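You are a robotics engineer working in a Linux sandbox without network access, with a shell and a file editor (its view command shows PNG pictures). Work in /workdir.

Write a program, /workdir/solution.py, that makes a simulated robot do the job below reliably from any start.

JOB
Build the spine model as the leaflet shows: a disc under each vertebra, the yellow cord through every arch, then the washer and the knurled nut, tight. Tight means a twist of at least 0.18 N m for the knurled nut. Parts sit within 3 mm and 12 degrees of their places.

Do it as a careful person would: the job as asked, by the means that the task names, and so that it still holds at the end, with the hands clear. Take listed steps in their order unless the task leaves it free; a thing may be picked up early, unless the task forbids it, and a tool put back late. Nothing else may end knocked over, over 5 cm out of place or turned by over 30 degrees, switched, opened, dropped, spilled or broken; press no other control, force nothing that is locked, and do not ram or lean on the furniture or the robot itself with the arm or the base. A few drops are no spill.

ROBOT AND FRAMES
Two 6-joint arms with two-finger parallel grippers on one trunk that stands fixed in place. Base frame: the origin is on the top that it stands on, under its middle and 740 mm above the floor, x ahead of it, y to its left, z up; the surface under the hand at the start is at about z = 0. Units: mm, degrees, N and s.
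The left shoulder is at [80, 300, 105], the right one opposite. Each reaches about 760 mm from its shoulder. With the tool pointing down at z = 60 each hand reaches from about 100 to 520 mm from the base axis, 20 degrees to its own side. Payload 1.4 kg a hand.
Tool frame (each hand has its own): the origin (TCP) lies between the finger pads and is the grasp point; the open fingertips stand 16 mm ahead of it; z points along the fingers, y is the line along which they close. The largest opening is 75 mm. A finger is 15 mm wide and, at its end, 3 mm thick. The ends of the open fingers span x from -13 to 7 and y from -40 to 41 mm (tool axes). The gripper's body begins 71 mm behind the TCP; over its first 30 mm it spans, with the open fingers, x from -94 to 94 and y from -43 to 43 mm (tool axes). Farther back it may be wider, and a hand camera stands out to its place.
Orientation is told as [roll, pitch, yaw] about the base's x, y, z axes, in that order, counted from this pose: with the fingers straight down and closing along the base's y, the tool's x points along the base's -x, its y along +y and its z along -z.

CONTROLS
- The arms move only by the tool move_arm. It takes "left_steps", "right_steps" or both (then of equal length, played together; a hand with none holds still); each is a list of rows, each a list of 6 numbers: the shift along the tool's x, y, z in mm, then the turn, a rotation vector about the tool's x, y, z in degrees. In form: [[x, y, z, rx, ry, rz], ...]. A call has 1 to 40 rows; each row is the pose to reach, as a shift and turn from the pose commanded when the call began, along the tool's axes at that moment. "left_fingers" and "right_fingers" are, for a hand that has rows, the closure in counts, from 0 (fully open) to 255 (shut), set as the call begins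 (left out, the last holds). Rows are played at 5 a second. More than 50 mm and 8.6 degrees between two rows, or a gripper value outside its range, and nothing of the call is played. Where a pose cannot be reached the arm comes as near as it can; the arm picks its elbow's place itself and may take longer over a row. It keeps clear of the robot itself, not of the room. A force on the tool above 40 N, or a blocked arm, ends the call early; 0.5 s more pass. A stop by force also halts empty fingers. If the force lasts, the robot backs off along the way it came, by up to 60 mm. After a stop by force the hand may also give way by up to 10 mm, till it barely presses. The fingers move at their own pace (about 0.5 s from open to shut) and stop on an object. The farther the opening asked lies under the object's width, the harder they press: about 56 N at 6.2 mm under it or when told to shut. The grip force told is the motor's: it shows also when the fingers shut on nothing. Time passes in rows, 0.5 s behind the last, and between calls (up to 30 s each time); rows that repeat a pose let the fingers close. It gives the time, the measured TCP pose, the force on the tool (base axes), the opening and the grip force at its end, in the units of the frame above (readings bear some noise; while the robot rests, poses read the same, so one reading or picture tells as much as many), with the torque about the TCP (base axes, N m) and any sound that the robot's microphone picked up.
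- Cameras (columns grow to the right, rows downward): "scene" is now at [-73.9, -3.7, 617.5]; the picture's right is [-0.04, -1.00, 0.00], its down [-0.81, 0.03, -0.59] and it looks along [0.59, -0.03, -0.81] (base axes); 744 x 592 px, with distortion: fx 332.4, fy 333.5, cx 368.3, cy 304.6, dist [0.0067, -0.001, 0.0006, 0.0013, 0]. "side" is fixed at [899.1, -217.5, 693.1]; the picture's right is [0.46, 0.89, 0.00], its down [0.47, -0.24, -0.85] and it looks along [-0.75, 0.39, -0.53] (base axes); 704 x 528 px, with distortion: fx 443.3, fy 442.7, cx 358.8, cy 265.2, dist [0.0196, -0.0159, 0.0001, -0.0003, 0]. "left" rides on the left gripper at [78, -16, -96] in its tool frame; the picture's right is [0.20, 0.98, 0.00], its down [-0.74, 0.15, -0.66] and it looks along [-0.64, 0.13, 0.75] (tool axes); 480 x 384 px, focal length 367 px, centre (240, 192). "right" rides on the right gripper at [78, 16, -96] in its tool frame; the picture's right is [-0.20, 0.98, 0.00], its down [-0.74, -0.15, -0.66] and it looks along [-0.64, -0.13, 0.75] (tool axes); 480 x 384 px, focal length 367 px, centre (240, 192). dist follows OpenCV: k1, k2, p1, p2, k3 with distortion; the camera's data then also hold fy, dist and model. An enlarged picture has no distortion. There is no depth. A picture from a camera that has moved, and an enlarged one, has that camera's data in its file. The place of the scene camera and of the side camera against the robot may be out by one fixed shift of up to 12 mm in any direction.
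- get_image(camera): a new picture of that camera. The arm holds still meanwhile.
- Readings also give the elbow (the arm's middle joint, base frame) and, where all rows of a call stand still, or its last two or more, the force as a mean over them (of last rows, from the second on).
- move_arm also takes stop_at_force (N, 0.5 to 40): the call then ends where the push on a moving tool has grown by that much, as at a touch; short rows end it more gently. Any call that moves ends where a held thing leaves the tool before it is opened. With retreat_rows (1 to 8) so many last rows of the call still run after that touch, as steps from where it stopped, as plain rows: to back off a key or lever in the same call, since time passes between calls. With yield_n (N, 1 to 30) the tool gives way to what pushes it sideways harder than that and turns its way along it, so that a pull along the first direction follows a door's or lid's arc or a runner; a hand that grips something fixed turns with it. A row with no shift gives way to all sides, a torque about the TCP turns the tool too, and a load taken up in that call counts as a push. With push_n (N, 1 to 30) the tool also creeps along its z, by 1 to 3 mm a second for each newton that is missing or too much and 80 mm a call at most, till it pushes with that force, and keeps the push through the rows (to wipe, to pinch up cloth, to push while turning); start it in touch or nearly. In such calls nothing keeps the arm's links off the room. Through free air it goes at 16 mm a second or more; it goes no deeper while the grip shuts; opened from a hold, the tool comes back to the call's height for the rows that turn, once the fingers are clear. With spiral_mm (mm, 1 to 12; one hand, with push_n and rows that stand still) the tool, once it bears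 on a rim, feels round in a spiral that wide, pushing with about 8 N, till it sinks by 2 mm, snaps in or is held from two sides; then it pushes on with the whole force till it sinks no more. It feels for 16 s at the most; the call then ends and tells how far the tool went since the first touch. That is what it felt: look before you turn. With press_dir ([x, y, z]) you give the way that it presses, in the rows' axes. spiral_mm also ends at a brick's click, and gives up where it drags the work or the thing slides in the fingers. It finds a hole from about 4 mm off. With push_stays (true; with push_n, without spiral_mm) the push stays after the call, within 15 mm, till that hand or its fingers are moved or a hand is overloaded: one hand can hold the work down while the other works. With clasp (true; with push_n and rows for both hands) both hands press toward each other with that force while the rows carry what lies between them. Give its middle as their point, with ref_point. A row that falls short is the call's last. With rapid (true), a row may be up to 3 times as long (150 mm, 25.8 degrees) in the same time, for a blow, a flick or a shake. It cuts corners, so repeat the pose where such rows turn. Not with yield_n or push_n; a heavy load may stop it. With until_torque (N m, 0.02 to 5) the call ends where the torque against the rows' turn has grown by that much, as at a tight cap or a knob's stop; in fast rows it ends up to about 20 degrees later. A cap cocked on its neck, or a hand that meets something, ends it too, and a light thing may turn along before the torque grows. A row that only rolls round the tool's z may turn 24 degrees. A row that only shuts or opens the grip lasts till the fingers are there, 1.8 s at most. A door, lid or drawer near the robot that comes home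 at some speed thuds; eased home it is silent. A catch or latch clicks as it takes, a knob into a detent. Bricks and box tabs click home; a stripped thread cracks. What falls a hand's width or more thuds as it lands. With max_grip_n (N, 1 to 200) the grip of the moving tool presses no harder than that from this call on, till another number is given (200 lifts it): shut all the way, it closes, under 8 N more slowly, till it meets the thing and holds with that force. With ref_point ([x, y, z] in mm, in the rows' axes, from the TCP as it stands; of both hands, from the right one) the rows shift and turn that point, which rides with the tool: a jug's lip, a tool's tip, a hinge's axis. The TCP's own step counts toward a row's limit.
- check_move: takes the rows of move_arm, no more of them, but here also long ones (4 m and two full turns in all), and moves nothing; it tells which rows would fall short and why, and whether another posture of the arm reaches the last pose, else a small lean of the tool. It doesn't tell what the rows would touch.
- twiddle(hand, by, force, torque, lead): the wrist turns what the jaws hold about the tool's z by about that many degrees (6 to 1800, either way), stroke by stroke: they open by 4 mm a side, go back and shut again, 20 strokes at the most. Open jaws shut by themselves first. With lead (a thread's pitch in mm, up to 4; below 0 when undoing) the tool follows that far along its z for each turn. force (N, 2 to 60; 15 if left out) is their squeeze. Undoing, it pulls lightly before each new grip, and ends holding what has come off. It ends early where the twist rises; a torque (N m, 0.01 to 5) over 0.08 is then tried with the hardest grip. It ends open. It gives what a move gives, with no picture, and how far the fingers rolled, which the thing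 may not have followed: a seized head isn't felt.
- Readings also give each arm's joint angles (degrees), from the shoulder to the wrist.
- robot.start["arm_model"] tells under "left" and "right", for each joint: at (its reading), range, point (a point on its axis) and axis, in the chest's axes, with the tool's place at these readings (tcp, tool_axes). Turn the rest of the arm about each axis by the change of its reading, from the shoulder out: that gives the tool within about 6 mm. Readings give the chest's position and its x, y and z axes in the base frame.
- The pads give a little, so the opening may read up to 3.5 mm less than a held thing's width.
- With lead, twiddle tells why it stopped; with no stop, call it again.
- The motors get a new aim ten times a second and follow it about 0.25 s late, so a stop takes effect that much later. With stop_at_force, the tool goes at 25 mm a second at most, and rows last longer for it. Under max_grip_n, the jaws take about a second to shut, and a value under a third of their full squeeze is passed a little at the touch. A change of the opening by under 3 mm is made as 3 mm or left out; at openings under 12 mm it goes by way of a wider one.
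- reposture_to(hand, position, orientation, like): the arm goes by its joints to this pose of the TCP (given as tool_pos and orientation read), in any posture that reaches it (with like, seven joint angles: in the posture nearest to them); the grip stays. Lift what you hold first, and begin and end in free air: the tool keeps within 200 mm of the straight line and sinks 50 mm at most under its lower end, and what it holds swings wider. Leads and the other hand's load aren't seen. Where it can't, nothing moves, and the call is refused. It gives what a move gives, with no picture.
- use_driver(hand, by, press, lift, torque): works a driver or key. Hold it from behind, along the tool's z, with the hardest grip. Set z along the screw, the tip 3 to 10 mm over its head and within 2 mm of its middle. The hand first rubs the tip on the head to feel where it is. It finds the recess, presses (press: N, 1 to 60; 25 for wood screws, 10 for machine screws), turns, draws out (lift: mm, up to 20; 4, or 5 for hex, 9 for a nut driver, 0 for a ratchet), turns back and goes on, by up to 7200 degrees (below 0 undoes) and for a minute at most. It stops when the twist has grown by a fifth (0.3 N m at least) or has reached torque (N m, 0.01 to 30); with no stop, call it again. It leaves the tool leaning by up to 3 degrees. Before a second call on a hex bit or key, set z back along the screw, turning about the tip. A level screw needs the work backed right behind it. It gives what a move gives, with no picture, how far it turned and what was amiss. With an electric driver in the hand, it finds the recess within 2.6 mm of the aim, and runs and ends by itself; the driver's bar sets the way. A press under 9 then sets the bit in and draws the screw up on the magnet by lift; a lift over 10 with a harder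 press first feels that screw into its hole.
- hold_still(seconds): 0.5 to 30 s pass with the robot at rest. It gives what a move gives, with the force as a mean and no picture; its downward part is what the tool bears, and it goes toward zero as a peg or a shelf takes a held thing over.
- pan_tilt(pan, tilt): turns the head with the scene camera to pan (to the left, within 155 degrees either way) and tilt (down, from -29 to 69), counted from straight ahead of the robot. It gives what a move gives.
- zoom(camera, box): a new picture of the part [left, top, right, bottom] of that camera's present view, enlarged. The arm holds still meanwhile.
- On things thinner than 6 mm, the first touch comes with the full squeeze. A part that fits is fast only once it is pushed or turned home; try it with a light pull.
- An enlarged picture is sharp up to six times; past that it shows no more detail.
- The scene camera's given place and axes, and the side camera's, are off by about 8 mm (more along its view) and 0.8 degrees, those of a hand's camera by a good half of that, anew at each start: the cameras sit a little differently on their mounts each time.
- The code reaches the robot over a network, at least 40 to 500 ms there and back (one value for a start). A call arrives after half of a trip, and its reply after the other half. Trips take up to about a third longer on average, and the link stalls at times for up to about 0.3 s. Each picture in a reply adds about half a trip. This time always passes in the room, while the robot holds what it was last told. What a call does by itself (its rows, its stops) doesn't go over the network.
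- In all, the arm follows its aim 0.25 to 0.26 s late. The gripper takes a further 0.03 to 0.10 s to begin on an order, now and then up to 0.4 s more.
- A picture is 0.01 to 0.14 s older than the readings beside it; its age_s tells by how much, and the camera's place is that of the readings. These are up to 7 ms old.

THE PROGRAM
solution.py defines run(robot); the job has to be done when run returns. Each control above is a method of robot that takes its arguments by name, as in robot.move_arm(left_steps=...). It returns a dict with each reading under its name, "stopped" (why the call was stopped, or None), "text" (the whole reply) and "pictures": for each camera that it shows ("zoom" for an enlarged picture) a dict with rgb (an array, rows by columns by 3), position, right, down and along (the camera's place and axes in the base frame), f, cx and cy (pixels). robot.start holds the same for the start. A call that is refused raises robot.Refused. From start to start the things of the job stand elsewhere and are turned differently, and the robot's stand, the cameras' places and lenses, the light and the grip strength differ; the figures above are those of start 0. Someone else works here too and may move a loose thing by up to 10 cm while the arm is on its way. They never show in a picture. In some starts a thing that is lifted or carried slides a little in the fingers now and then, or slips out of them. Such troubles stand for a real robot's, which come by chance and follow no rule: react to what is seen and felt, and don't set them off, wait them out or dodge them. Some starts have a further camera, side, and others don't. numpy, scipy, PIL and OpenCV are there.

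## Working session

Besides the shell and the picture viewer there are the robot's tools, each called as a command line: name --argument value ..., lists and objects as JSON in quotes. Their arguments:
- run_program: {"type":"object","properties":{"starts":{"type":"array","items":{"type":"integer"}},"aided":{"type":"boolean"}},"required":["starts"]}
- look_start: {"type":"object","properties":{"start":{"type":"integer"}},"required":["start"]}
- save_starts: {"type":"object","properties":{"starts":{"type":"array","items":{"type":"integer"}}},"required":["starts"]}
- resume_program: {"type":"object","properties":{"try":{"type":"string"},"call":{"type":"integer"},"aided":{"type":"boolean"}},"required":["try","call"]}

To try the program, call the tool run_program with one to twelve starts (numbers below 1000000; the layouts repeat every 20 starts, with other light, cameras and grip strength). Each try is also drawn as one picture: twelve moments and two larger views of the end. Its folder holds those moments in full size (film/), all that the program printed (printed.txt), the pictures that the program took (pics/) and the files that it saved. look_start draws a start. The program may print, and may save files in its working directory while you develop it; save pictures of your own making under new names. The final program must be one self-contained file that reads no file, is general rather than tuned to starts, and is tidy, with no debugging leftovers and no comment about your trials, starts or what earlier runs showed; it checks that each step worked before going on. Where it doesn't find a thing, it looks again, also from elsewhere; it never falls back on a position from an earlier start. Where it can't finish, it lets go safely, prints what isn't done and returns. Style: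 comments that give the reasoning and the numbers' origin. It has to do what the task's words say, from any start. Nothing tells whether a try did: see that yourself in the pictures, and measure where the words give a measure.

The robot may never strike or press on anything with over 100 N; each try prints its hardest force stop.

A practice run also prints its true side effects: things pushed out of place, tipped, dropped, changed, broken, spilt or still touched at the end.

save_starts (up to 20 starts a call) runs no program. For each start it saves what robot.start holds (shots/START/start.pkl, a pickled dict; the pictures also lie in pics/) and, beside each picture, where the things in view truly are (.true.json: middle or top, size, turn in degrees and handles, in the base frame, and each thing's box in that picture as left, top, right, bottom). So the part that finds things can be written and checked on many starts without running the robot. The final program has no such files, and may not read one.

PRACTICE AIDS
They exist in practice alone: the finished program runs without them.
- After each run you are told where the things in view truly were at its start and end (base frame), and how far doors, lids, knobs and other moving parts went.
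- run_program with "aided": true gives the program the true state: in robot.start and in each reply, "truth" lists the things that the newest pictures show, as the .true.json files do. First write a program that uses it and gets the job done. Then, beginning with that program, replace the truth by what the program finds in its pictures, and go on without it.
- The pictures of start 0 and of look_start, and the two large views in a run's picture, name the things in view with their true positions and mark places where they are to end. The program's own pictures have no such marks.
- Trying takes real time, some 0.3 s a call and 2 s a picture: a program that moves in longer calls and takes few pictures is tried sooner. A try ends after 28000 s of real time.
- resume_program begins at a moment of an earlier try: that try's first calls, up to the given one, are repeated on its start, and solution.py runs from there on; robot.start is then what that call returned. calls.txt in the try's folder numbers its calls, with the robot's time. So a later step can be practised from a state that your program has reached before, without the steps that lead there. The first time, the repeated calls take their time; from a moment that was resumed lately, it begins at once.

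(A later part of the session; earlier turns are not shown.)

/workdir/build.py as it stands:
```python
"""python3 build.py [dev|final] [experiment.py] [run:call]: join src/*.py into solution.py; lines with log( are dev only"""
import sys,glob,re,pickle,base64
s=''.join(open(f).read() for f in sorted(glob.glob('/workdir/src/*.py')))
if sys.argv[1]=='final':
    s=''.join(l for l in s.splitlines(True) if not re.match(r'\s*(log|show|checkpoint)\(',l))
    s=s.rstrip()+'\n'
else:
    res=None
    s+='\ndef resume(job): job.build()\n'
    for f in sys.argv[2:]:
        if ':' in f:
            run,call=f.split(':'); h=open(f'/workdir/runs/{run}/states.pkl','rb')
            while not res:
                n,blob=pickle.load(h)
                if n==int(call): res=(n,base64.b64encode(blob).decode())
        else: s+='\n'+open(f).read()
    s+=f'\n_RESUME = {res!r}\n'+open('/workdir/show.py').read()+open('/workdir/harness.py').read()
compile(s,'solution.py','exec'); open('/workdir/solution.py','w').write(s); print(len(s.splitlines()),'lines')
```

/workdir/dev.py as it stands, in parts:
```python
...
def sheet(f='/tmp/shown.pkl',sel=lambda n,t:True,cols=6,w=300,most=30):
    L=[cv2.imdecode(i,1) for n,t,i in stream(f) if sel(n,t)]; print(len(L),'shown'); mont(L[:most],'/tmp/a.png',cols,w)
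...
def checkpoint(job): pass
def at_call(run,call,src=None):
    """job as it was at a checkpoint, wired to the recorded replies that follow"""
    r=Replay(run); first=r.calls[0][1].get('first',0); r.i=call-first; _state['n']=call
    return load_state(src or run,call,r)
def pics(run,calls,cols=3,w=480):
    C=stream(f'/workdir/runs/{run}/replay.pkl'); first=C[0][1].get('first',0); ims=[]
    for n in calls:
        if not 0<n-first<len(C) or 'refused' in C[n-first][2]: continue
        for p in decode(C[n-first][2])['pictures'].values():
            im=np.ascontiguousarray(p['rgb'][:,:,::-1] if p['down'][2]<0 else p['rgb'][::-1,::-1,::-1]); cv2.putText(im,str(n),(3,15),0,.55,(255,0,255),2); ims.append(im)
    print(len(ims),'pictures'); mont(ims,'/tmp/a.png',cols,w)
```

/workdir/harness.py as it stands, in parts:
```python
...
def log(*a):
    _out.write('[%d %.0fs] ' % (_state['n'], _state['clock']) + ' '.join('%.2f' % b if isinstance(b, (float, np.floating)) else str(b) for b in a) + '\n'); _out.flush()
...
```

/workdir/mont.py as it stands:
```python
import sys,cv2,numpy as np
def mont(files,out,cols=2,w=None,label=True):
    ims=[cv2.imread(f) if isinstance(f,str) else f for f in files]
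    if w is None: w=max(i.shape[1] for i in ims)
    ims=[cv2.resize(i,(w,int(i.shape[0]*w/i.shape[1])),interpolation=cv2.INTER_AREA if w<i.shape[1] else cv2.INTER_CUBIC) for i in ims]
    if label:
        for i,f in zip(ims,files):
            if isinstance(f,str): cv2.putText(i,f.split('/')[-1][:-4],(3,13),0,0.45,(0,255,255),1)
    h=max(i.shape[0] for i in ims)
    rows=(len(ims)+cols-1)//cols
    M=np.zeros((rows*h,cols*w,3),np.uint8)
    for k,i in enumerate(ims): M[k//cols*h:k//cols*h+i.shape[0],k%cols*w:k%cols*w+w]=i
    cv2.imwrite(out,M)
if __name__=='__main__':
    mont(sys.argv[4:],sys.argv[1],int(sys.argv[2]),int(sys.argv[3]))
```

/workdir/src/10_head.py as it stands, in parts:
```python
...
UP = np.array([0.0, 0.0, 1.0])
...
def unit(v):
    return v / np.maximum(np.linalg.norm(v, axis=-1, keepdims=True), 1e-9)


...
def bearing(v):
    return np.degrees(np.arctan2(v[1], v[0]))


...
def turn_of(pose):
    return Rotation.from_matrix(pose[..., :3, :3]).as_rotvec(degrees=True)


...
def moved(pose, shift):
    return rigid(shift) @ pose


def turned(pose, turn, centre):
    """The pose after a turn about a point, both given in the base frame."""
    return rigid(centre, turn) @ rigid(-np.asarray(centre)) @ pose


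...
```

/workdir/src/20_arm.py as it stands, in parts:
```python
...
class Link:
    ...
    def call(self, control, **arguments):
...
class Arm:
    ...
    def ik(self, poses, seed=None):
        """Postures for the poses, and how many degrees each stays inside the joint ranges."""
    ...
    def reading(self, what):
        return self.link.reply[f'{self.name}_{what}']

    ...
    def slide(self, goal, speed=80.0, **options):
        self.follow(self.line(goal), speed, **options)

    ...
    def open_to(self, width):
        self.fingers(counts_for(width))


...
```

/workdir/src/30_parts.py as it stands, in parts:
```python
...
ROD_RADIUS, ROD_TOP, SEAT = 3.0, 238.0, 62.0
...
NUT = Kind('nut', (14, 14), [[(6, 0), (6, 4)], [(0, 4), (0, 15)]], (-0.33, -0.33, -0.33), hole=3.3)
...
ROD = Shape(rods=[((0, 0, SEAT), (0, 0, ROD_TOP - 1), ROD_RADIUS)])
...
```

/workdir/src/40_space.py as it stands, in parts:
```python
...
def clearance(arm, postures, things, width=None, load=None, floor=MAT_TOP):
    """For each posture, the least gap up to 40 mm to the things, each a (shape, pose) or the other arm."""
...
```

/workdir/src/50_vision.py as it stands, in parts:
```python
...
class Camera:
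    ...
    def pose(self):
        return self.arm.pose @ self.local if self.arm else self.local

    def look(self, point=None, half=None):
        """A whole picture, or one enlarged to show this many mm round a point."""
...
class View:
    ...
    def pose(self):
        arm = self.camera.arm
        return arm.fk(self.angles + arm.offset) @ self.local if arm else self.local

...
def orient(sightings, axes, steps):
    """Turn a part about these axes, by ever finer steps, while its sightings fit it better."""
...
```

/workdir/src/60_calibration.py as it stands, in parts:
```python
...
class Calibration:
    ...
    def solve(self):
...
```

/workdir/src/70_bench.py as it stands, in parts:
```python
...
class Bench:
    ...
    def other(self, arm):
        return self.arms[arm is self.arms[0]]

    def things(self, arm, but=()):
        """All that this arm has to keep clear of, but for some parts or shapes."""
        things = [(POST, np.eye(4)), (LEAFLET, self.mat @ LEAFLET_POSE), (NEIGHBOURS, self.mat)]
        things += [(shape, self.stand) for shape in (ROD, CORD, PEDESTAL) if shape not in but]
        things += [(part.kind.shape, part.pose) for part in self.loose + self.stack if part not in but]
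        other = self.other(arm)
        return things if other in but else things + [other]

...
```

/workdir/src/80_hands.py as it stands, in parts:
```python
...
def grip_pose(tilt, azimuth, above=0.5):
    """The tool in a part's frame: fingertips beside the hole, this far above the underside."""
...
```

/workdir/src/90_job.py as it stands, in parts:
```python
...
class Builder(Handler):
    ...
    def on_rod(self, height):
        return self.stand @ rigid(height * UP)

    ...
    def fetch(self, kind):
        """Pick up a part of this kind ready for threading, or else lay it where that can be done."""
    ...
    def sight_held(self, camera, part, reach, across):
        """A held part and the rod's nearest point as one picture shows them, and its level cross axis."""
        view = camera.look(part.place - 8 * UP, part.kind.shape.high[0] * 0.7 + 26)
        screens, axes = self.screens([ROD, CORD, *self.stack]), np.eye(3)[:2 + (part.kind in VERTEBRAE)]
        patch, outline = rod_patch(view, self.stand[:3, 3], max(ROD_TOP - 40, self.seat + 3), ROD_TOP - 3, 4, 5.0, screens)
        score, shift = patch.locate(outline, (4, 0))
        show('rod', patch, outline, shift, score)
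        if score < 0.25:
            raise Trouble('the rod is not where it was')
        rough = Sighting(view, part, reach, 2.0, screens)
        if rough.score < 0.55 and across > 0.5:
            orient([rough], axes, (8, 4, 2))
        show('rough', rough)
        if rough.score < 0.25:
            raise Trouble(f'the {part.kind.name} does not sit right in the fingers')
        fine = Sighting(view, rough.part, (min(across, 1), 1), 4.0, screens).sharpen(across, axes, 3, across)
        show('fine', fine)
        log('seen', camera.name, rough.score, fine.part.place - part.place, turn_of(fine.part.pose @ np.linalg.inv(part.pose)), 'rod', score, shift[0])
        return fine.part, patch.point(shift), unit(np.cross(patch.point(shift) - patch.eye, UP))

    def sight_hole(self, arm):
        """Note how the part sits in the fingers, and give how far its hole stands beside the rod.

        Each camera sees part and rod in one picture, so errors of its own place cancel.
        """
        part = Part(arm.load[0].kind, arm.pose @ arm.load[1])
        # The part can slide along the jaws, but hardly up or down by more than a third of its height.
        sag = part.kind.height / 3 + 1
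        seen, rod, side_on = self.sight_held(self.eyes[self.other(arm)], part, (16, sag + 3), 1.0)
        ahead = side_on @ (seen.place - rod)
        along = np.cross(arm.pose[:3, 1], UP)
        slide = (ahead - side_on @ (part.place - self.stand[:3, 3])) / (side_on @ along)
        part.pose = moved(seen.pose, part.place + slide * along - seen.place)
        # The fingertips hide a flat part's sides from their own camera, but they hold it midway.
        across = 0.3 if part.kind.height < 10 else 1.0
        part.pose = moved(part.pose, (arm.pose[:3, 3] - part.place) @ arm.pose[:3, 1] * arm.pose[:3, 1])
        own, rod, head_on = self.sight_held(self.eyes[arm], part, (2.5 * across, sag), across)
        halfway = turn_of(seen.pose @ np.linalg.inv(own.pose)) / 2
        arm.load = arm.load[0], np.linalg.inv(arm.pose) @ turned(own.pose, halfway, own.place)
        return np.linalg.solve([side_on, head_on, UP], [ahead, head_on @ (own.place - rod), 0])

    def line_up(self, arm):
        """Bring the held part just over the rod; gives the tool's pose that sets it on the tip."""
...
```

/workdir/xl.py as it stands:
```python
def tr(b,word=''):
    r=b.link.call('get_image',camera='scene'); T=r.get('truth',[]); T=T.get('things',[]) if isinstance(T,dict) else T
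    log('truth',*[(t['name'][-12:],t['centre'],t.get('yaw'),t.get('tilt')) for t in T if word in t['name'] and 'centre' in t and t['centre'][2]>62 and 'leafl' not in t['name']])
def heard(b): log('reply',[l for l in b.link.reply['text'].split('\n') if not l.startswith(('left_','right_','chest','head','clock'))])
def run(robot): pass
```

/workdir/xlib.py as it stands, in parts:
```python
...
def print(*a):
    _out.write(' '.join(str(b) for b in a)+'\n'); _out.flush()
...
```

View /workdir/runs/017_start3/film.png

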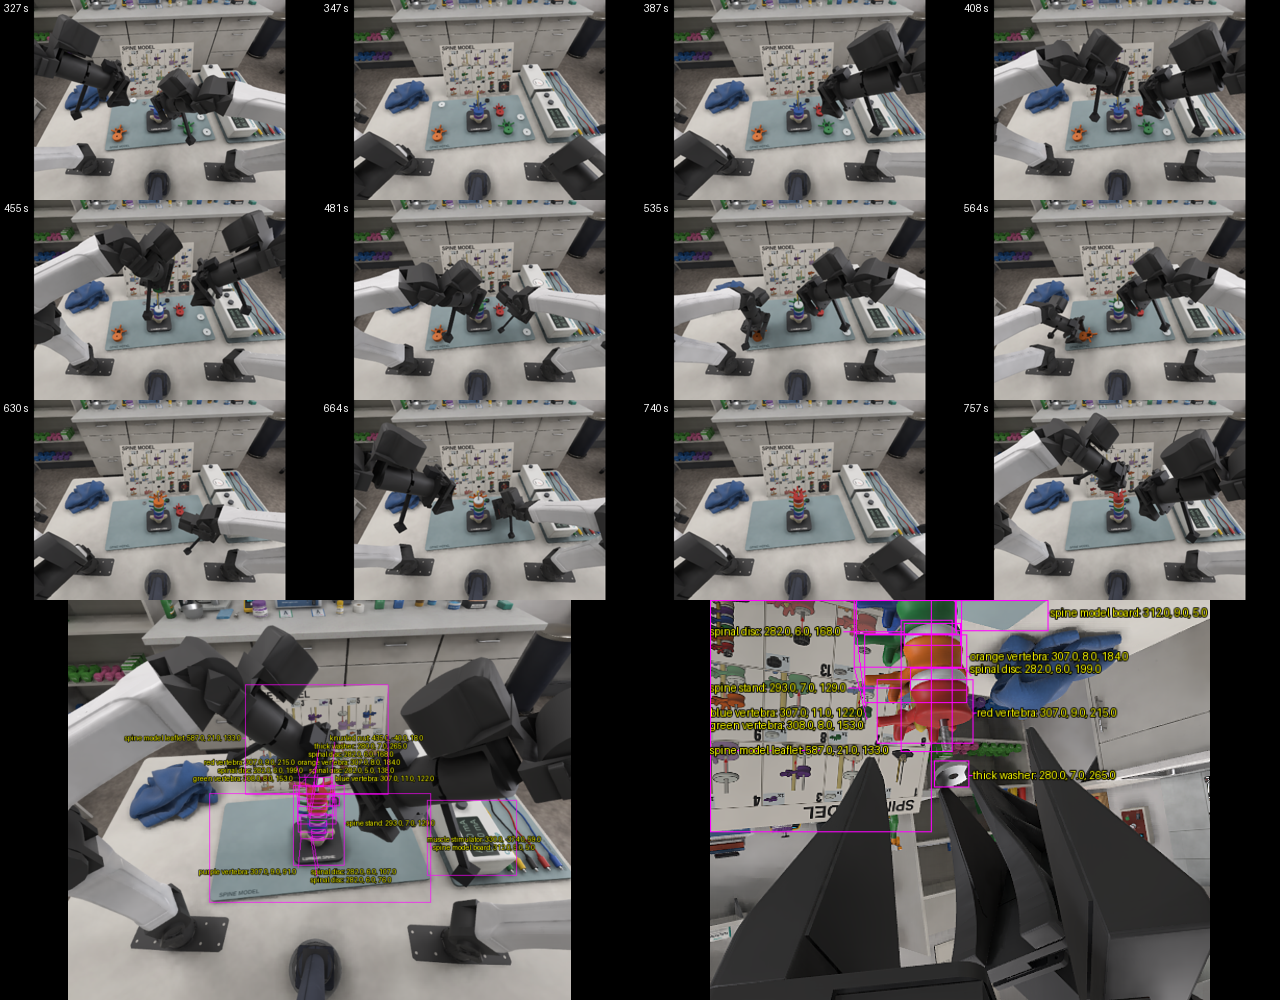

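```bash
cd /workdir && python3 -c "
from dev import *
pics('017_start3',[402,412,413,415,416,418,419,432,433])"
```

```text
9 pictures
```

View /tmp/a.png

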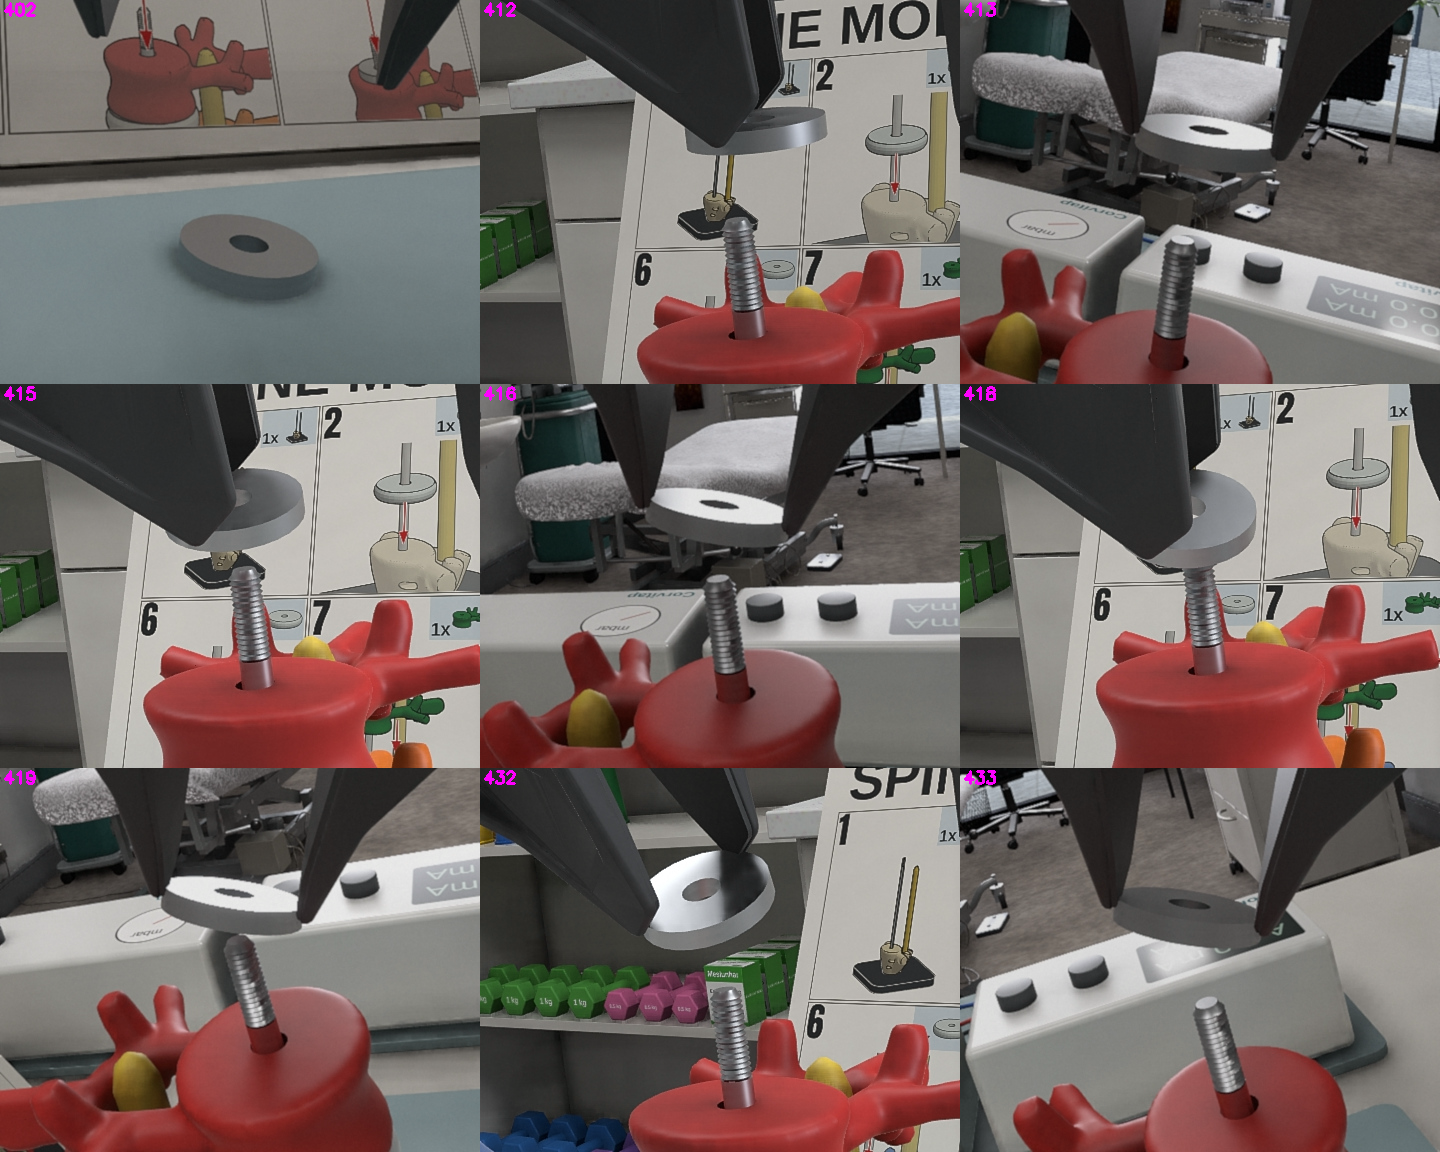

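```bash
cd /workdir && python3 - <<'E'
import re
f='src/90_job.py'; s=open(f).read()
s=s.replace("""            orient([rough], axes, (8, 4, 2))
""","""            # Seen nearly edge-on, a lean toward the camera looks like one away from it; only a turn in the picture is sure.
            orient([rough], [unit(patch.axes[2] * [1, 1, 0]), *axes[2:]], (4, 2))
""")
s=s.replace("""        halfway = turn_of(seen.pose @ np.linalg.inv(own.pose)) / 2
        arm.load = arm.load[0], np.linalg.inv(arm.pose) @ turned(own.pose, halfway, own.place)
""","""        differ, sights = turn_of(seen.pose @ np.linalg.inv(own.pose)), np.cross([side_on, head_on], UP)
        turn = np.linalg.solve([*sights, UP], [sights[0] @ differ, 0, differ[2] / 2])
        arm.load = arm.load[0], np.linalg.inv(arm.pose) @ turned(own.pose, turn, own.place)
""")
open(f,'w').write(s)
E
grep checkpoint runs/017_start3/out.txt | tail -8; python3 build.py dev 017_start3:399
```

```text
[361 625s] checkpoint
[370 644s] checkpoint
[377 656s] checkpoint
[385 669s] checkpoint
[393 679s] checkpoint
[399 691s] checkpoint
[407 706s] checkpoint
[427 740s] checkpoint
1735 lines
```

resume_program --try "017_start3" --call 399

```text
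start 3: the program ran to its end; ended at 733 s after 23 calls; force stops 0; side effects: none; picture: runs/018_start3/film.png
truly, at the start (base frame, mm): spine stand middle [294.0, 6.0, 129.0], turned -82.0 degrees; spinal disc middle [267.0, 107.0, 14.0], turned 101.0 degrees; purple vertebra middle [431.0, -187.0, 22.0], turned -72.0 degrees; spinal disc middle [311.0, 236.0, 14.0], turned -82.0 degrees; blue vertebra middle [351.0, 136.0, 22.0], turned -92.0 degrees; spinal disc middle [434.0, 169.0, 14.0], turned 12.0 degrees; green vertebra middle [263.0, -139.0, 22.0], turned -77.0 degrees; spinal disc middle [235.0, -239.0, 14.0], turned -82.0 degrees; orange vertebra middle [215.0, 206.0, 22.0], turned -90.0 degrees; spinal disc middle [324.0, -224.0, 14.0], turned -82.0 degrees; red vertebra middle [370.0, -109.0, 22.0], turned -88.0 degrees; thick washer middle [415.0, 99.0, 12.0], turned -82.0 degrees; knurled nut middle [435.0, -40.0, 18.0], turned -82.0 degrees; muscle stimulator middle [330.0, -374.0, 59.0], turned 6.0 degrees; blue shorts middle [455.0, 449.0, 33.0], its own corners (two of the hem, then the upper outer ends) [[507.0, 446.0, 1.0], [487.0, 564.0, 1.0], [378.0, 565.0, 5.0], [369.0, 414.0, 3.0]], the middle of its top edge [429.0, 525.0, 1.0], 19% lying open; green lead middle [468.0, -447.0, 13.0]
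truly, at the end (base frame, mm): spine stand middle [293.0, 7.0, 129.0], turned -83.0 degrees; spinal disc middle [282.0, 6.0, 107.0], turned 121.0 degrees; purple vertebra middle [307.0, 9.0, 91.0], turned -83.0 degrees; spinal disc middle [282.0, 6.0, 76.0], turned -75.0 degrees; blue vertebra middle [307.0, 11.0, 122.0], turned -79.0 degrees; spinal disc middle [282.0, 5.0, 138.0], turned -11.0 degrees; green vertebra middle [308.0, 8.0, 153.0], turned -83.0 degrees; spinal disc middle [282.0, 6.0, 199.0], turned -5.0 degrees; orange vertebra middle [307.0, 9.0, 184.0], turned -83.0 degrees; spinal disc middle [282.0, 6.0, 168.0], turned -4.0 degrees; red vertebra middle [308.0, 9.0, 215.0], turned -83.0 degrees; thick washer middle [281.0, 6.0, 228.0], turned -126.0 degrees; knurled nut middle [435.0, -40.0, 18.0], turned -82.0 degrees; spine model board middle [312.0, 9.0, 5.0], turned -82.0 degrees; spine model leaflet middle [587.0, 21.0, 133.0], turned -84.0 degrees; muscle stimulator middle [330.0, -374.0, 59.0], turned 6.0 degrees
```

```bash
cd /workdir && ./o | cut -c1-170; python3 -c "
from dev import *
sheet('runs/018_start3/shown.pkl',lambda n,t:t!='rod',cols=5)"
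```

```text
[399 0s] checkpoint
[399 0s] fetch washer left 2.41 [408.2  101.06   9.64] az -30.00 above 16.56
[402 697s] look washer 0.82 [409.86  98.19   8.6 ] [ 1.66 -2.87 -1.04] 0.02 0.00
[405 701s] arrived [1.21 0.22 0.6 ]
[406 704s] gripped 24.70 26.00 25.80 [2.24 0.37 0.46]
[407 705s] checkpoint
[412 721s] seen right 0.45 [ 2.21 -3.12 -0.25] [ 0.29  0.74 -0.  ] rod 0.76 0.67
[413 721s] seen left 0.57 [-0.02  0.3  -1.05] [-0.81 -1.02  0.  ] rod 0.88 0.34
[413 721s] beside [-0.38 -4.01  0.  ] [-0.69 -0.23  0.  ] 16.24
[415 723s] seen right 0.43 [ 0.9  -0.36  0.67] [0.01 0.46 0.  ] rod 0.75 0.67
[416 723s] seen left 0.58 [ 0.02  0.06 -0.04] [-1.23 -1.03  0.  ] rod 0.88 0.14
[416 723s] beside [ 0.28 -0.15  0.  ] [-0.91 -0.06  0.  ] 9.24
[416 723s] checkpoint
[417 726s] lower 224.00 [ 0.18  0.05 -0.43] [0.4, -1.7, 2.7]
[418 727s] lower 217.00 [ 0.57 -0.52  1.8 ] [1.5, -1.4, 2.6]
[422 732s] seated washer 0.53 [-0.09  0.7  -1.12] [-1.2   0.15 -0.26]
[422 732s] checkpoint
[422 732s] cpu 1.05
11 shown
```

View /tmp/a.png

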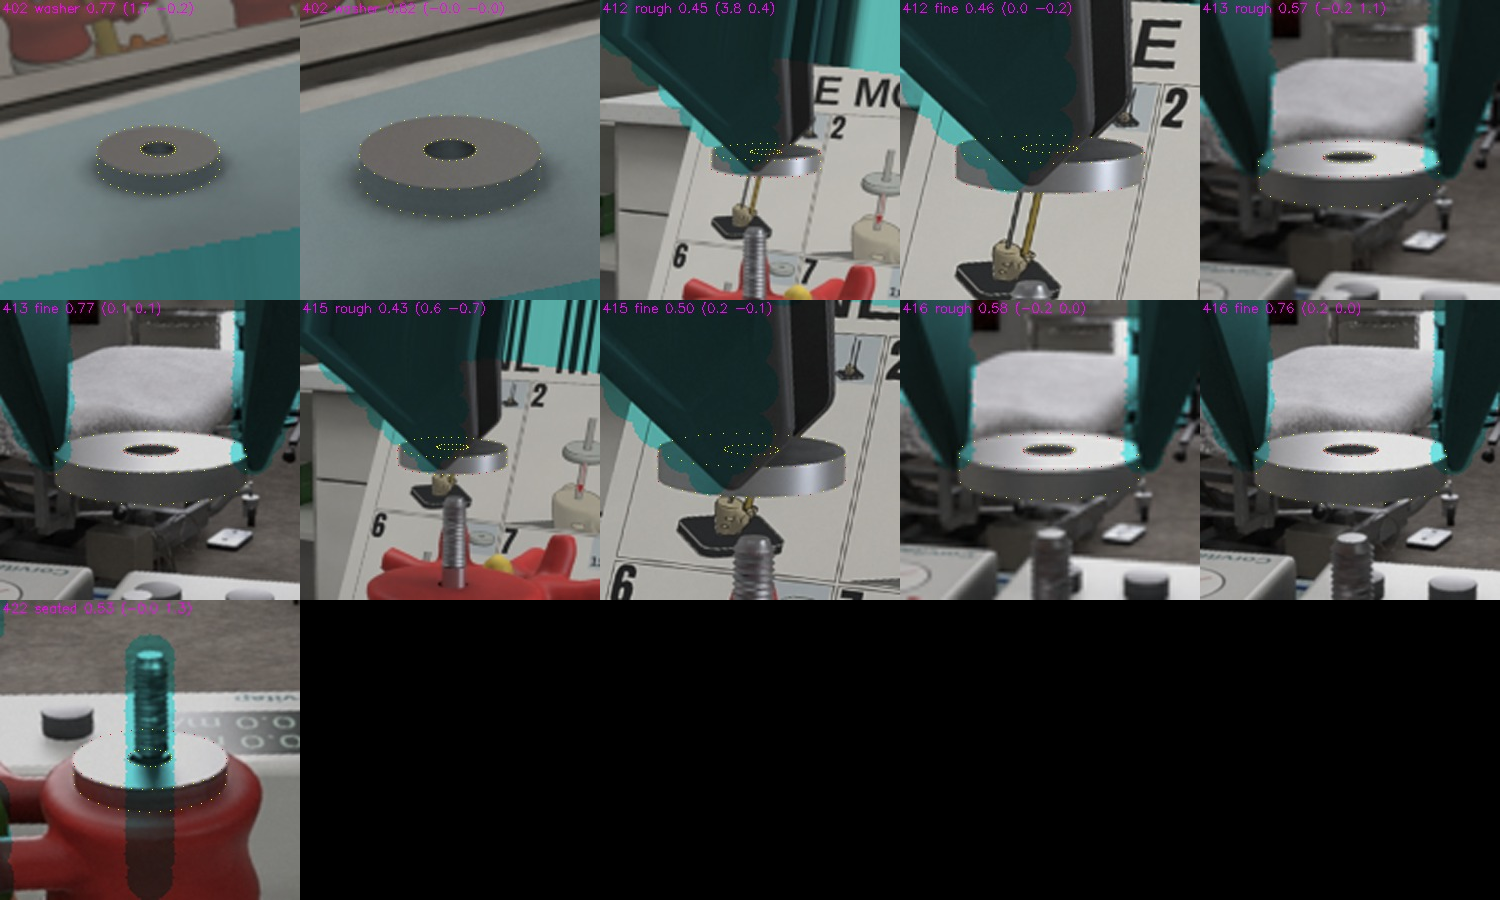

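```bash
cd /workdir && cat > /tmp/t8.py <<'E'
import sys; sys.path.insert(0,'/workdir')
from dev import *
b=at_call('018_start3',422)
print(b.stand[:3,3],bearing(b.stand[:3,0]))
for foot in ([280,8],[255,-35],[348,-35],[348,80],[255,80]):
  b.stand[:2,3]=foot
  for k,p in enumerate(b.stack): p.pose[:2,3]=foot
  print(foot)
  for arm in b.arms:
    out=[]
    for tilt in (25,30,35,40,45,50,55,60,70,80,88):
        az=np.arange(-180,180,4)
        poses=np.array([b.on_rod(230)@grip_pose(tilt,a,4) for a in az])
        q,room=arm.ik(poses)
        gaps=clearance(arm,q,b.things(arm,[b.other(arm),ROD]),36)
        ok=(room>4)&(gaps>2)
        out.append('%d:%s'%(tilt,'%d..%d(%d)'%(az[ok].min(),az[ok].max(),ok.sum()*4) if ok.any() else '-'))
    print('  ',arm.name,*out)
E
python3 /tmp/t8.py
```

```text
[279.05   4.31  10.  ] 7.8134367387291395
[280, 8]
   left 25:- 30:-92..-28(68) 35:-104..-16(92) 40:-112..-12(104) 45:-116..-8(112) 50:-116..-4(116) 55:-120..-4(120) 60:-120..0(124) 70:-120..0(124) 80:-120..0(124) 88:-112..-12(104)
   right 25:- 30:16..76(64) 35:4..88(88) 40:-4..96(104) 45:-8..100(112) 50:-8..104(116) 55:-12..104(120) 60:-12..108(124) 70:-16..108(128) 80:-16..108(128) 88:0..100(104)
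[255, -35]
   left 25:- 30:-96..-40(60) 35:-108..-28(84) 40:-116..-20(100) 45:-120..-16(108) 50:-124..-12(116) 55:-128..-8(124) 60:-128..-8(124) 70:-128..-4(128) 80:-128..-4(128) 88:-124..-16(112)
   right 25:28..60(36) 30:12..80(72) 35:0..92(96) 40:-4..96(104) 45:-8..100(112) 50:-8..100(112) 55:-12..104(120) 60:-12..104(120) 70:-12..104(120) 80:-12..104(108) 88:24..96(76)
[348, -35]
   left 25:- 30:- 35:-88..-28(64) 40:-100..-16(88) 45:-104..-8(100) 50:-112..-4(112) 55:-116..0(120) 60:-116..4(124) 70:-120..4(128) 80:-120..8(132) 88:-116..0(120)
   right 25:- 30:8..60(56) 35:-4..76(84) 40:-12..84(100) 45:-20..88(112) 50:-20..92(116) 55:-24..92(120) 60:-24..96(124) 70:-28..96(128) 80:-28..96(128) 88:-20..88(112)
[348, 80]
   left 25:- 30:-76..-12(68) 35:-88..0(92) 40:-96..4(104) 45:-100..8(112) 50:-100..12(116) 55:-104..12(120) 60:-104..16(124) 70:-104..16(124) 80:-104..16(124) 88:-96..4(104)
   right 25:- 30:- 35:- 40:12..76(68) 45:4..88(88) 50:-4..96(104) 55:-8..100(112) 60:-12..104(120) 70:-16..108(128) 80:-20..108(132) 88:-12..104(120)
[255, 80]
   left 25:-76..-36(44) 30:-92..-20(76) 35:-100..-12(92) 40:-104..-8(100) 45:-108..-4(108) 50:-108..-4(108) 55:-112..-4(112) 60:-112..0(116) 70:-112..0(116) 80:-108..-4(108) 88:-100..-12(92)
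   right 25:- 30:48..64(20) 35:20..88(72) 40:12..100(92) 45:4..104(104) 50:0..108(112) 55:-4..112(120) 60:-4..116(124) 70:-8..116(128) 80:-8..120(100) 88:36..112(80)
```

```bash
cd /workdir && cat > x6.py <<'E'
def resume(b):
    while not any(a.load for a in b.arms):
        b.fetch(NUT)
    arm=next(a for a in b.arms if a.load)
    checkpoint(b)
    b.on_tip=b.line_up(arm)
    r=b.link.call('get_image',camera='scene'); log(r.get('truth'))
    checkpoint(b)
E
python3 build.py dev xl.py x6.py 018_start3:422
```

```text
1750 lines
```

resume_program --try "018_start3" --call 422 --aided true

```text
start 3: the program ran to its end; ended at 773 s after 25 calls; force stops 0; side effects: sp nut is still touched; picture: runs/019_start3/film.png
truly, at the start (base frame, mm): spine stand middle [294.0, 6.0, 129.0], turned -82.0 degrees; spinal disc middle [267.0, 107.0, 14.0], turned 101.0 degrees; purple vertebra middle [431.0, -187.0, 22.0], turned -72.0 degrees; spinal disc middle [311.0, 236.0, 14.0], turned -82.0 degrees; blue vertebra middle [351.0, 136.0, 22.0], turned -92.0 degrees; spinal disc middle [434.0, 169.0, 14.0], turned 12.0 degrees; green vertebra middle [263.0, -139.0, 22.0], turned -77.0 degrees; spinal disc middle [235.0, -239.0, 14.0], turned -82.0 degrees; orange vertebra middle [215.0, 206.0, 22.0], turned -90.0 degrees; spinal disc middle [324.0, -224.0, 14.0], turned -82.0 degrees; red vertebra middle [370.0, -109.0, 22.0], turned -88.0 degrees; thick washer middle [415.0, 99.0, 12.0], turned -82.0 degrees; knurled nut middle [435.0, -40.0, 18.0], turned -82.0 degrees; muscle stimulator middle [330.0, -374.0, 59.0], turned 6.0 degrees; blue shorts middle [455.0, 449.0, 33.0], its own corners (two of the hem, then the upper outer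 ends) [[507.0, 446.0, 1.0], [487.0, 564.0, 1.0], [378.0, 565.0, 5.0], [369.0, 414.0, 3.0]], the middle of its top edge [429.0, 525.0, 1.0], 19% lying open; green lead middle [468.0, -447.0, 13.0]
truly, at the end (base frame, mm): spine stand middle [293.0, 7.0, 129.0], turned -83.0 degrees; spinal disc middle [282.0, 6.0, 107.0], turned 121.0 degrees; purple vertebra middle [307.0, 9.0, 91.0], turned -83.0 degrees; spinal disc middle [282.0, 6.0, 76.0], turned -75.0 degrees; blue vertebra middle [307.0, 11.0, 122.0], turned -79.0 degrees; spinal disc middle [282.0, 5.0, 138.0], turned -11.0 degrees; green vertebra middle [308.0, 8.0, 153.0], turned -83.0 degrees; spinal disc middle [282.0, 6.0, 199.0], turned -5.0 degrees; orange vertebra middle [307.0, 9.0, 184.0], turned -83.0 degrees; spinal disc middle [282.0, 6.0, 168.0], turned -4.0 degrees; red vertebra middle [308.0, 9.0, 215.0], turned -83.0 degrees; thick washer middle [281.0, 6.0, 228.0], turned -126.0 degrees; knurled nut middle [281.0, 6.0, 258.0], turned -78.0 degrees; spine model board middle [312.0, 9.0, 5.0], turned -82.0 degrees; spine model leaflet middle [587.0, 21.0, 133.0], turned -84.0 degrees; muscle stimulator middle [330.0, -374.0, 59.0], turned 6.0 degrees
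```

```bash
cd /workdir && ./o | cut -c1-170; grep -o "{[^{]*knurled nut[^}]*}" runs/019_start3/out.txt;  grep -o "{[^{]*spine stand[^}]*}" runs/019_start3/out.txt; python3 -c "
from dev import *
sheet('runs/019_start3/shown.pkl',lambda n,t:t not in('rod','rough'),cols=5)"
```

```text
[422 0s] fetch nut right 1.86 [429.02 -37.36   9.68] az 40.00 above 18.26
[425 738s] look nut 0.62 [433.86 -34.16   7.7 ] [ 4.84  3.2  -1.98] -0.06 0.00
[428 743s] arrived [2.05 0.88 2.17]
[430 747s] gripped 25.40 28.00 24.80 [2.82 1.82 0.51]
[431 748s] checkpoint
[436 765s] seen left 0.58 [-3.07 -1.53 -0.26] [-2.05  6.3   0.14] rod 0.72 -1.33
[437 765s] seen right 0.69 [-2.17 -0.84  2.2 ] [ 1.18 -2.57  0.  ] rod 0.74 0.34
[437 765s] beside [-3.02 -3.37  0.  ] [ 1.86 -5.97  0.  ] 20.87
[439 767s] seen left 0.43 [ 1.76  3.13 -2.37] [ 3.8   0.67 -0.06] rod 0.72 -1.36
[440 767s] seen right 0.60 [-0.38  0.23 -0.23] [-3.15 -4.15 -0.  ] rod 0.61 -0.72
[440 767s] beside [ 0.94 -0.36  0.  ] [-0.21  2.43  0.  ] 8.41
[442 769s] seen left 0.37 [-0.52  1.4  -2.16] [1.37 3.76 0.06] rod 0.71 -1.36
[443 769s] seen right 0.65 [-2.68 -1.13  0.01] [-1.97  1.32  0.  ] rod 0.64 -1.30
[443 769s] beside [-0.53 -0.33  0.  ] [-0.35 -2.91  0.  ] 4.76
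[445 771s] seen left 0.39 [ 3.19  4.   -1.97] [ 3.05  0.5  -0.  ] rod 0.71 -1.36
[446 771s] seen right 0.57 [-0.56  0.44  0.46] [-3.16 -4.55  0.  ] rod 0.68 -0.03
[446 771s] beside [0.18 0.28 0.  ] [0.6  2.85 0.  ] 4.82
[447 771s] [{'name': 'spine stand', 'centre': [293.0, 7.0, 129.0], 'size': [130.0, 130.0, 238.0], 'yaw': -83.0, 'tilt': 0, 'foot_top_z': [10.0, 248.0]}, {'name': 'spinal 
[447 771s] checkpoint
[447 771s] cpu 1.60
{'name': 'knurled nut', 'centre': [281.0, 6.0, 258.0], 'size': [28.0, 28.0, 15.0], 'yaw': -78.0, 'tilt': 7, 'foot_top_z': [248.0, 267.0]}
{'name': 'spine stand', 'centre': [293.0, 7.0, 129.0], 'size': [130.0, 130.0, 238.0], 'yaw': -83.0, 'tilt': 0, 'foot_top_z': [10.0, 248.0]}
10 shown
```

View /tmp/a.png

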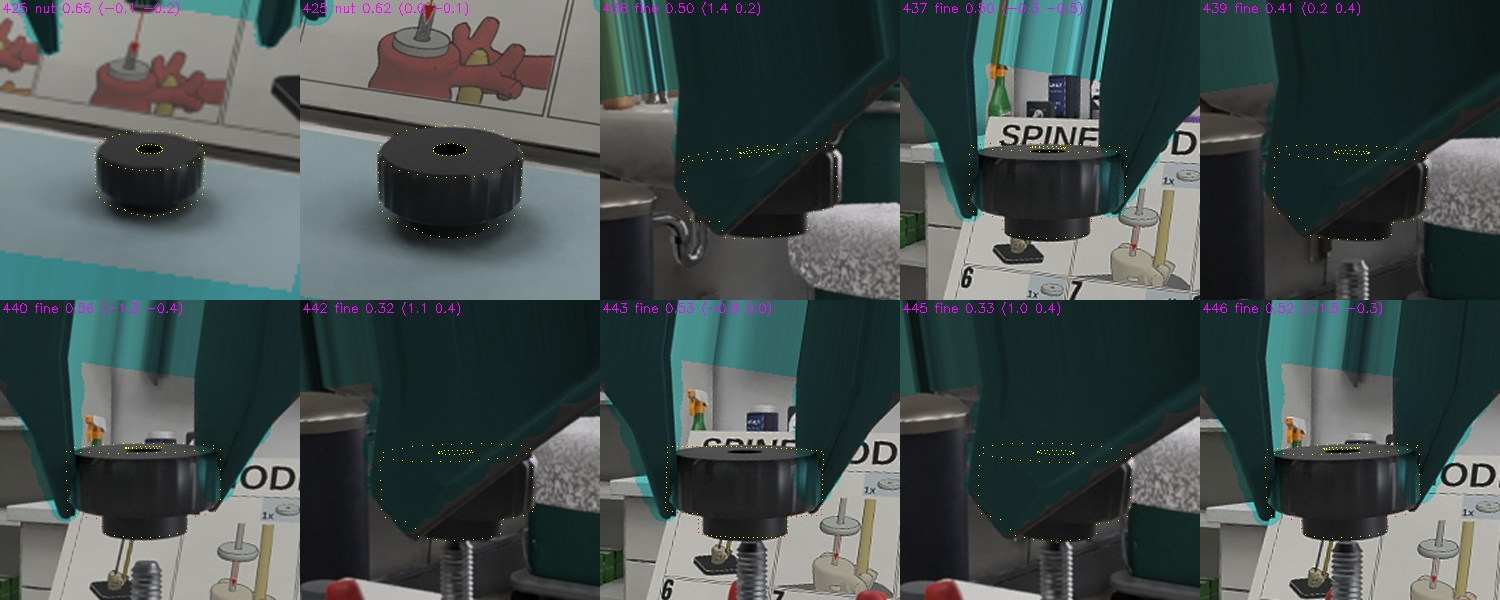

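```bash
cd /workdir && cat >> xl.py <<'E'
def nut(b,tag=''):
    r=b.link.call('get_image',camera=b.cam); T=r.get('truth',[])
    a=b.arm
    log(tag,*[(t['name'][-5:],t['centre'],t.get('yaw'),t.get('tilt'),t.get('foot_top_z')) for t in T if t['name'] in('knurled nut','spine stand')],'F',a.reading('force'),a.reading('torque'),'w',a.width,'az %.1f'%bearing(a.pose[:3,2]),a.pose[:3,3])
E
cat > x6.py <<'E'
def resume(b):
    arm=b.arm=next(a for a in b.arms if a.load); b.cam=b.other(arm).name
    eye=b.eyes[b.other(arm)]; tip=b.on_rod(ROD_TOP)[:3,3]
    g=b.on_tip
    for dz in (0,-3,-6):
        arm.slide(moved(g,dz*UP),20,trim=False); nut(b,'down %d'%dz); heard(b)
    eye.look(tip,25); b.eyes[arm].look(tip,25)
    checkpoint(b)
    c=(g@arm.load[1])[:3,3]
    for a in (10,25,40):
        arm.slide(turned(moved(g,-6*UP),-a*UP,c),60,trim=False); nut(b,'turn %d'%a); heard(b)
    eye.look(tip,25); b.eyes[arm].look(tip,25)
    for dz in (0,5):
        arm.slide(turned(moved(g,dz*UP),-a*UP,c),60,trim=False); nut(b,'up %d'%dz); heard(b)
    eye.look(tip,25); b.eyes[arm].look(tip,25)
E
python3 build.py dev xl.py x6.py 019_start3:447
```

```text
1761 lines
```

resume_program --try "019_start3" --call 447 --aided true

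```text
start 3: the program ran to its end; ended at 786 s after 14 calls; force stops 0; side effects: sp nut is still touched; picture: runs/020_start3/film.png
truly, at the start (base frame, mm): spine stand middle [294.0, 6.0, 129.0], turned -82.0 degrees; spinal disc middle [267.0, 107.0, 14.0], turned 101.0 degrees; purple vertebra middle [431.0, -187.0, 22.0], turned -72.0 degrees; spinal disc middle [311.0, 236.0, 14.0], turned -82.0 degrees; blue vertebra middle [351.0, 136.0, 22.0], turned -92.0 degrees; spinal disc middle [434.0, 169.0, 14.0], turned 12.0 degrees; green vertebra middle [263.0, -139.0, 22.0], turned -77.0 degrees; spinal disc middle [235.0, -239.0, 14.0], turned -82.0 degrees; orange vertebra middle [215.0, 206.0, 22.0], turned -90.0 degrees; spinal disc middle [324.0, -224.0, 14.0], turned -82.0 degrees; red vertebra middle [370.0, -109.0, 22.0], turned -88.0 degrees; thick washer middle [415.0, 99.0, 12.0], turned -82.0 degrees; knurled nut middle [435.0, -40.0, 18.0], turned -82.0 degrees; muscle stimulator middle [330.0, -374.0, 59.0], turned 6.0 degrees; blue shorts middle [455.0, 449.0, 33.0], its own corners (two of the hem, then the upper outer ends) [[507.0, 446.0, 1.0], [487.0, 564.0, 1.0], [378.0, 565.0, 5.0], [369.0, 414.0, 3.0]], the middle of its top edge [429.0, 525.0, 1.0], 19% lying open; green lead middle [468.0, -447.0, 13.0]
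truly, at the end (base frame, mm): spine stand middle [293.0, 7.0, 129.0], turned -83.0 degrees; spinal disc middle [282.0, 6.0, 107.0], turned 121.0 degrees; purple vertebra middle [307.0, 9.0, 91.0], turned -83.0 degrees; blue vertebra middle [307.0, 11.0, 122.0], turned -79.0 degrees; spinal disc middle [282.0, 6.0, 138.0], turned -11.0 degrees; green vertebra middle [308.0, 8.0, 153.0], turned -84.0 degrees; spinal disc middle [282.0, 6.0, 199.0], turned -5.0 degrees; orange vertebra middle [307.0, 9.0, 184.0], turned -83.0 degrees; spinal disc middle [282.0, 6.0, 168.0], turned -4.0 degrees; red vertebra middle [307.0, 10.0, 215.0], turned -83.0 degrees; thick washer middle [281.0, 6.0, 228.0], turned -126.0 degrees; knurled nut middle [281.0, 6.0, 246.0], turned -108.0 degrees; spine model board middle [312.0, 9.0, 5.0], turned -82.0 degrees; spine model leaflet middle [587.0, 21.0, 133.0], turned -84.0 degrees; muscle stimulator middle [330.0, -374.0, 59.0], turned 6.0 degrees
CRASH
```

```bash
cd /workdir && cat runs/020_start3/out.txt | cut -c1-250; python3 -c "
from dev import *
pics('020_start3',range(448,462),4,380)"
```

```text
[449 774s] down 0 ('stand', [293.0, 7.0, 129.0], -83.0, 0, [10.0, 248.0]) ('d nut', [280.0, 6.0, 255.0], -76.0, 8, [245.0, 265.0]) F [-2.1, -1.5, -1.2] [-0.01, -0.06, 0.0] w 25.20 az 36.7 [279.91   5.02 268.73]
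[449 774s] reply ['taken']
[451 776s] down -3 ('stand', [293.0, 7.0, 129.0], -83.0, 0, [10.0, 248.0]) ('d nut', [280.0, 6.0, 249.0], -76.0, 7, [239.0, 259.0]) F [1.1, 3.2, 2.0] [-0.09, 0.02, -0.03] w 25.20 az 37.0 [279.96   4.37 263.2 ]
[451 776s] reply ['taken']
[453 777s] down -6 ('stand', [293.0, 7.0, 129.0], -83.0, 0, [10.0, 248.0]) ('d nut', [281.0, 6.0, 246.0], -76.0, 7, [236.0, 255.0]) F [-0.1, 1.5, 2.8] [-0.1, 0.11, -0.01] w 25.20 az 36.9 [279.98   4.44 259.89]
[453 777s] reply ['taken']
[455 777s] checkpoint
[457 780s] turn 10 ('stand', [293.0, 7.0, 129.0], -83.0, 0, [10.0, 248.0]) ('d nut', [281.0, 6.0, 246.0], -86.0, 7, [236.0, 256.0]) F [0.8, -2.6, -3.6] [0.01, 0.03, 0.05] w 25.20 az 27.1 [280.15   4.7  259.95]
[457 780s] reply ['taken']
[459 783s] turn 25 ('stand', [293.0, 7.0, 129.0], -83.0, 0, [10.0, 248.0]) ('d nut', [281.0, 6.0, 246.0], -101.0, 7, [236.0, 256.0]) F [0.2, -0.9, -3.1] [-0.01, 0.07, 0.01] w 25.20 az 12.0 [279.89   4.46 259.91]
[459 783s] reply ['taken']
[461 786s] Traceback (most recent call last):
  File "solution.py", line 1758, in run
    resume(_thaw(base64.b64decode(_RESUME[1]), _Proxy(robot)))
    ~~~~~~^^^^^^^^^^^^^^^^^^^^^^^^^^^^^^^^^^^^^^^^^^^^^^^^^^^^
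  File "solution.py", line 1692, in resume
    arm.slide(turned(moved(g,-6*UP),-a*UP,c),60,trim=False); nut(b,'turn %d'%a); heard(b)
    ~~~~~~~~~^^^^^^^^^^^^^^^^^^^^^^^^^^^^^^^^^^^^^^^^^^^^^^
  File "solution.py", line 306, in slide
    self.follow(self.line(goal), speed, **options)
    ~~~~~~~~~~~^^^^^^^^^^^^^^^^^^^^^^^^^^^^^^^^^^^
  File "solution.py", line 296, in follow
    self.play(np.array([np.interp(at, along, joint) for joint in way.T]).T, **options)
    ~~~~~~~~~^^^^^^^^^^^^^^^^^^^^^^^^^^^^^^^^^^^^^^^^^^^^^^^^^^^^^^^^^^^^^^^^^^^^^^^^^
  File "solution.py", line 264, in play
    raise Trouble(f'the {self.name} arm stopped: {why}')
<run_path>.Trouble: the right arm stopped: right hand out of reach, approached as far as the arm can

[461 786s] cpu 0.21
7 pictures
```

View /tmp/a.png

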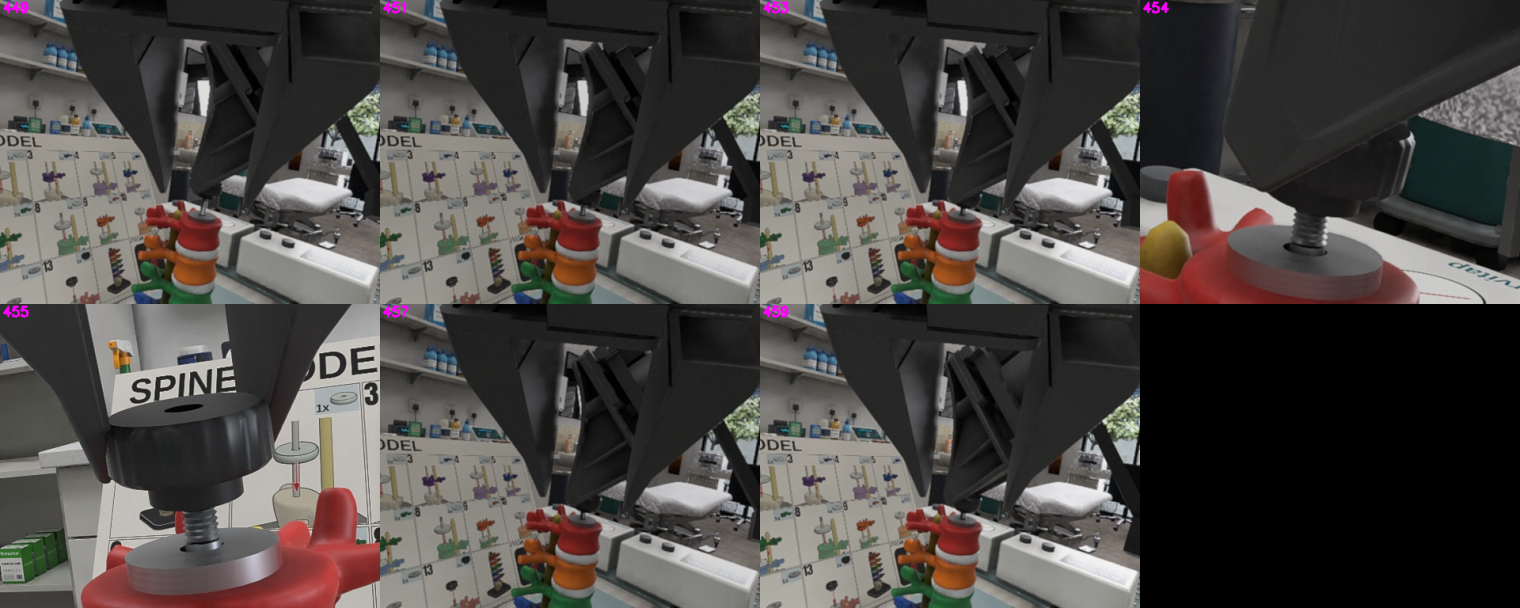

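```bash
cd /workdir && cat > x6.py <<'E'
def resume(b):
    arm=b.arm; other=b.other(arm)
    eye=b.eyes[other]; tip=b.on_rod(ROD_TOP-8)[:3,3]
    g=b.on_tip
    for dz in (-8,-10,-12,-14):
        arm.slide(moved(g,dz*UP),20,trim=False); nut(b,'down %d'%dz)
        if arm.pose[2,3]-g[2,3]-dz>2: break
    eye.look(tip,25); b.eyes[arm].look(tip,25)
    checkpoint(b)
    arm.open_to(42); nut(b,'open')
    eye.look(tip,25); b.eyes[arm].look(tip,25)
    b.link.call('hold_still',seconds=3); nut(b,'wait')
    checkpoint(b)
E
python3 build.py dev xl.py x6.py 020_start3:455
```

```text
1759 lines
```

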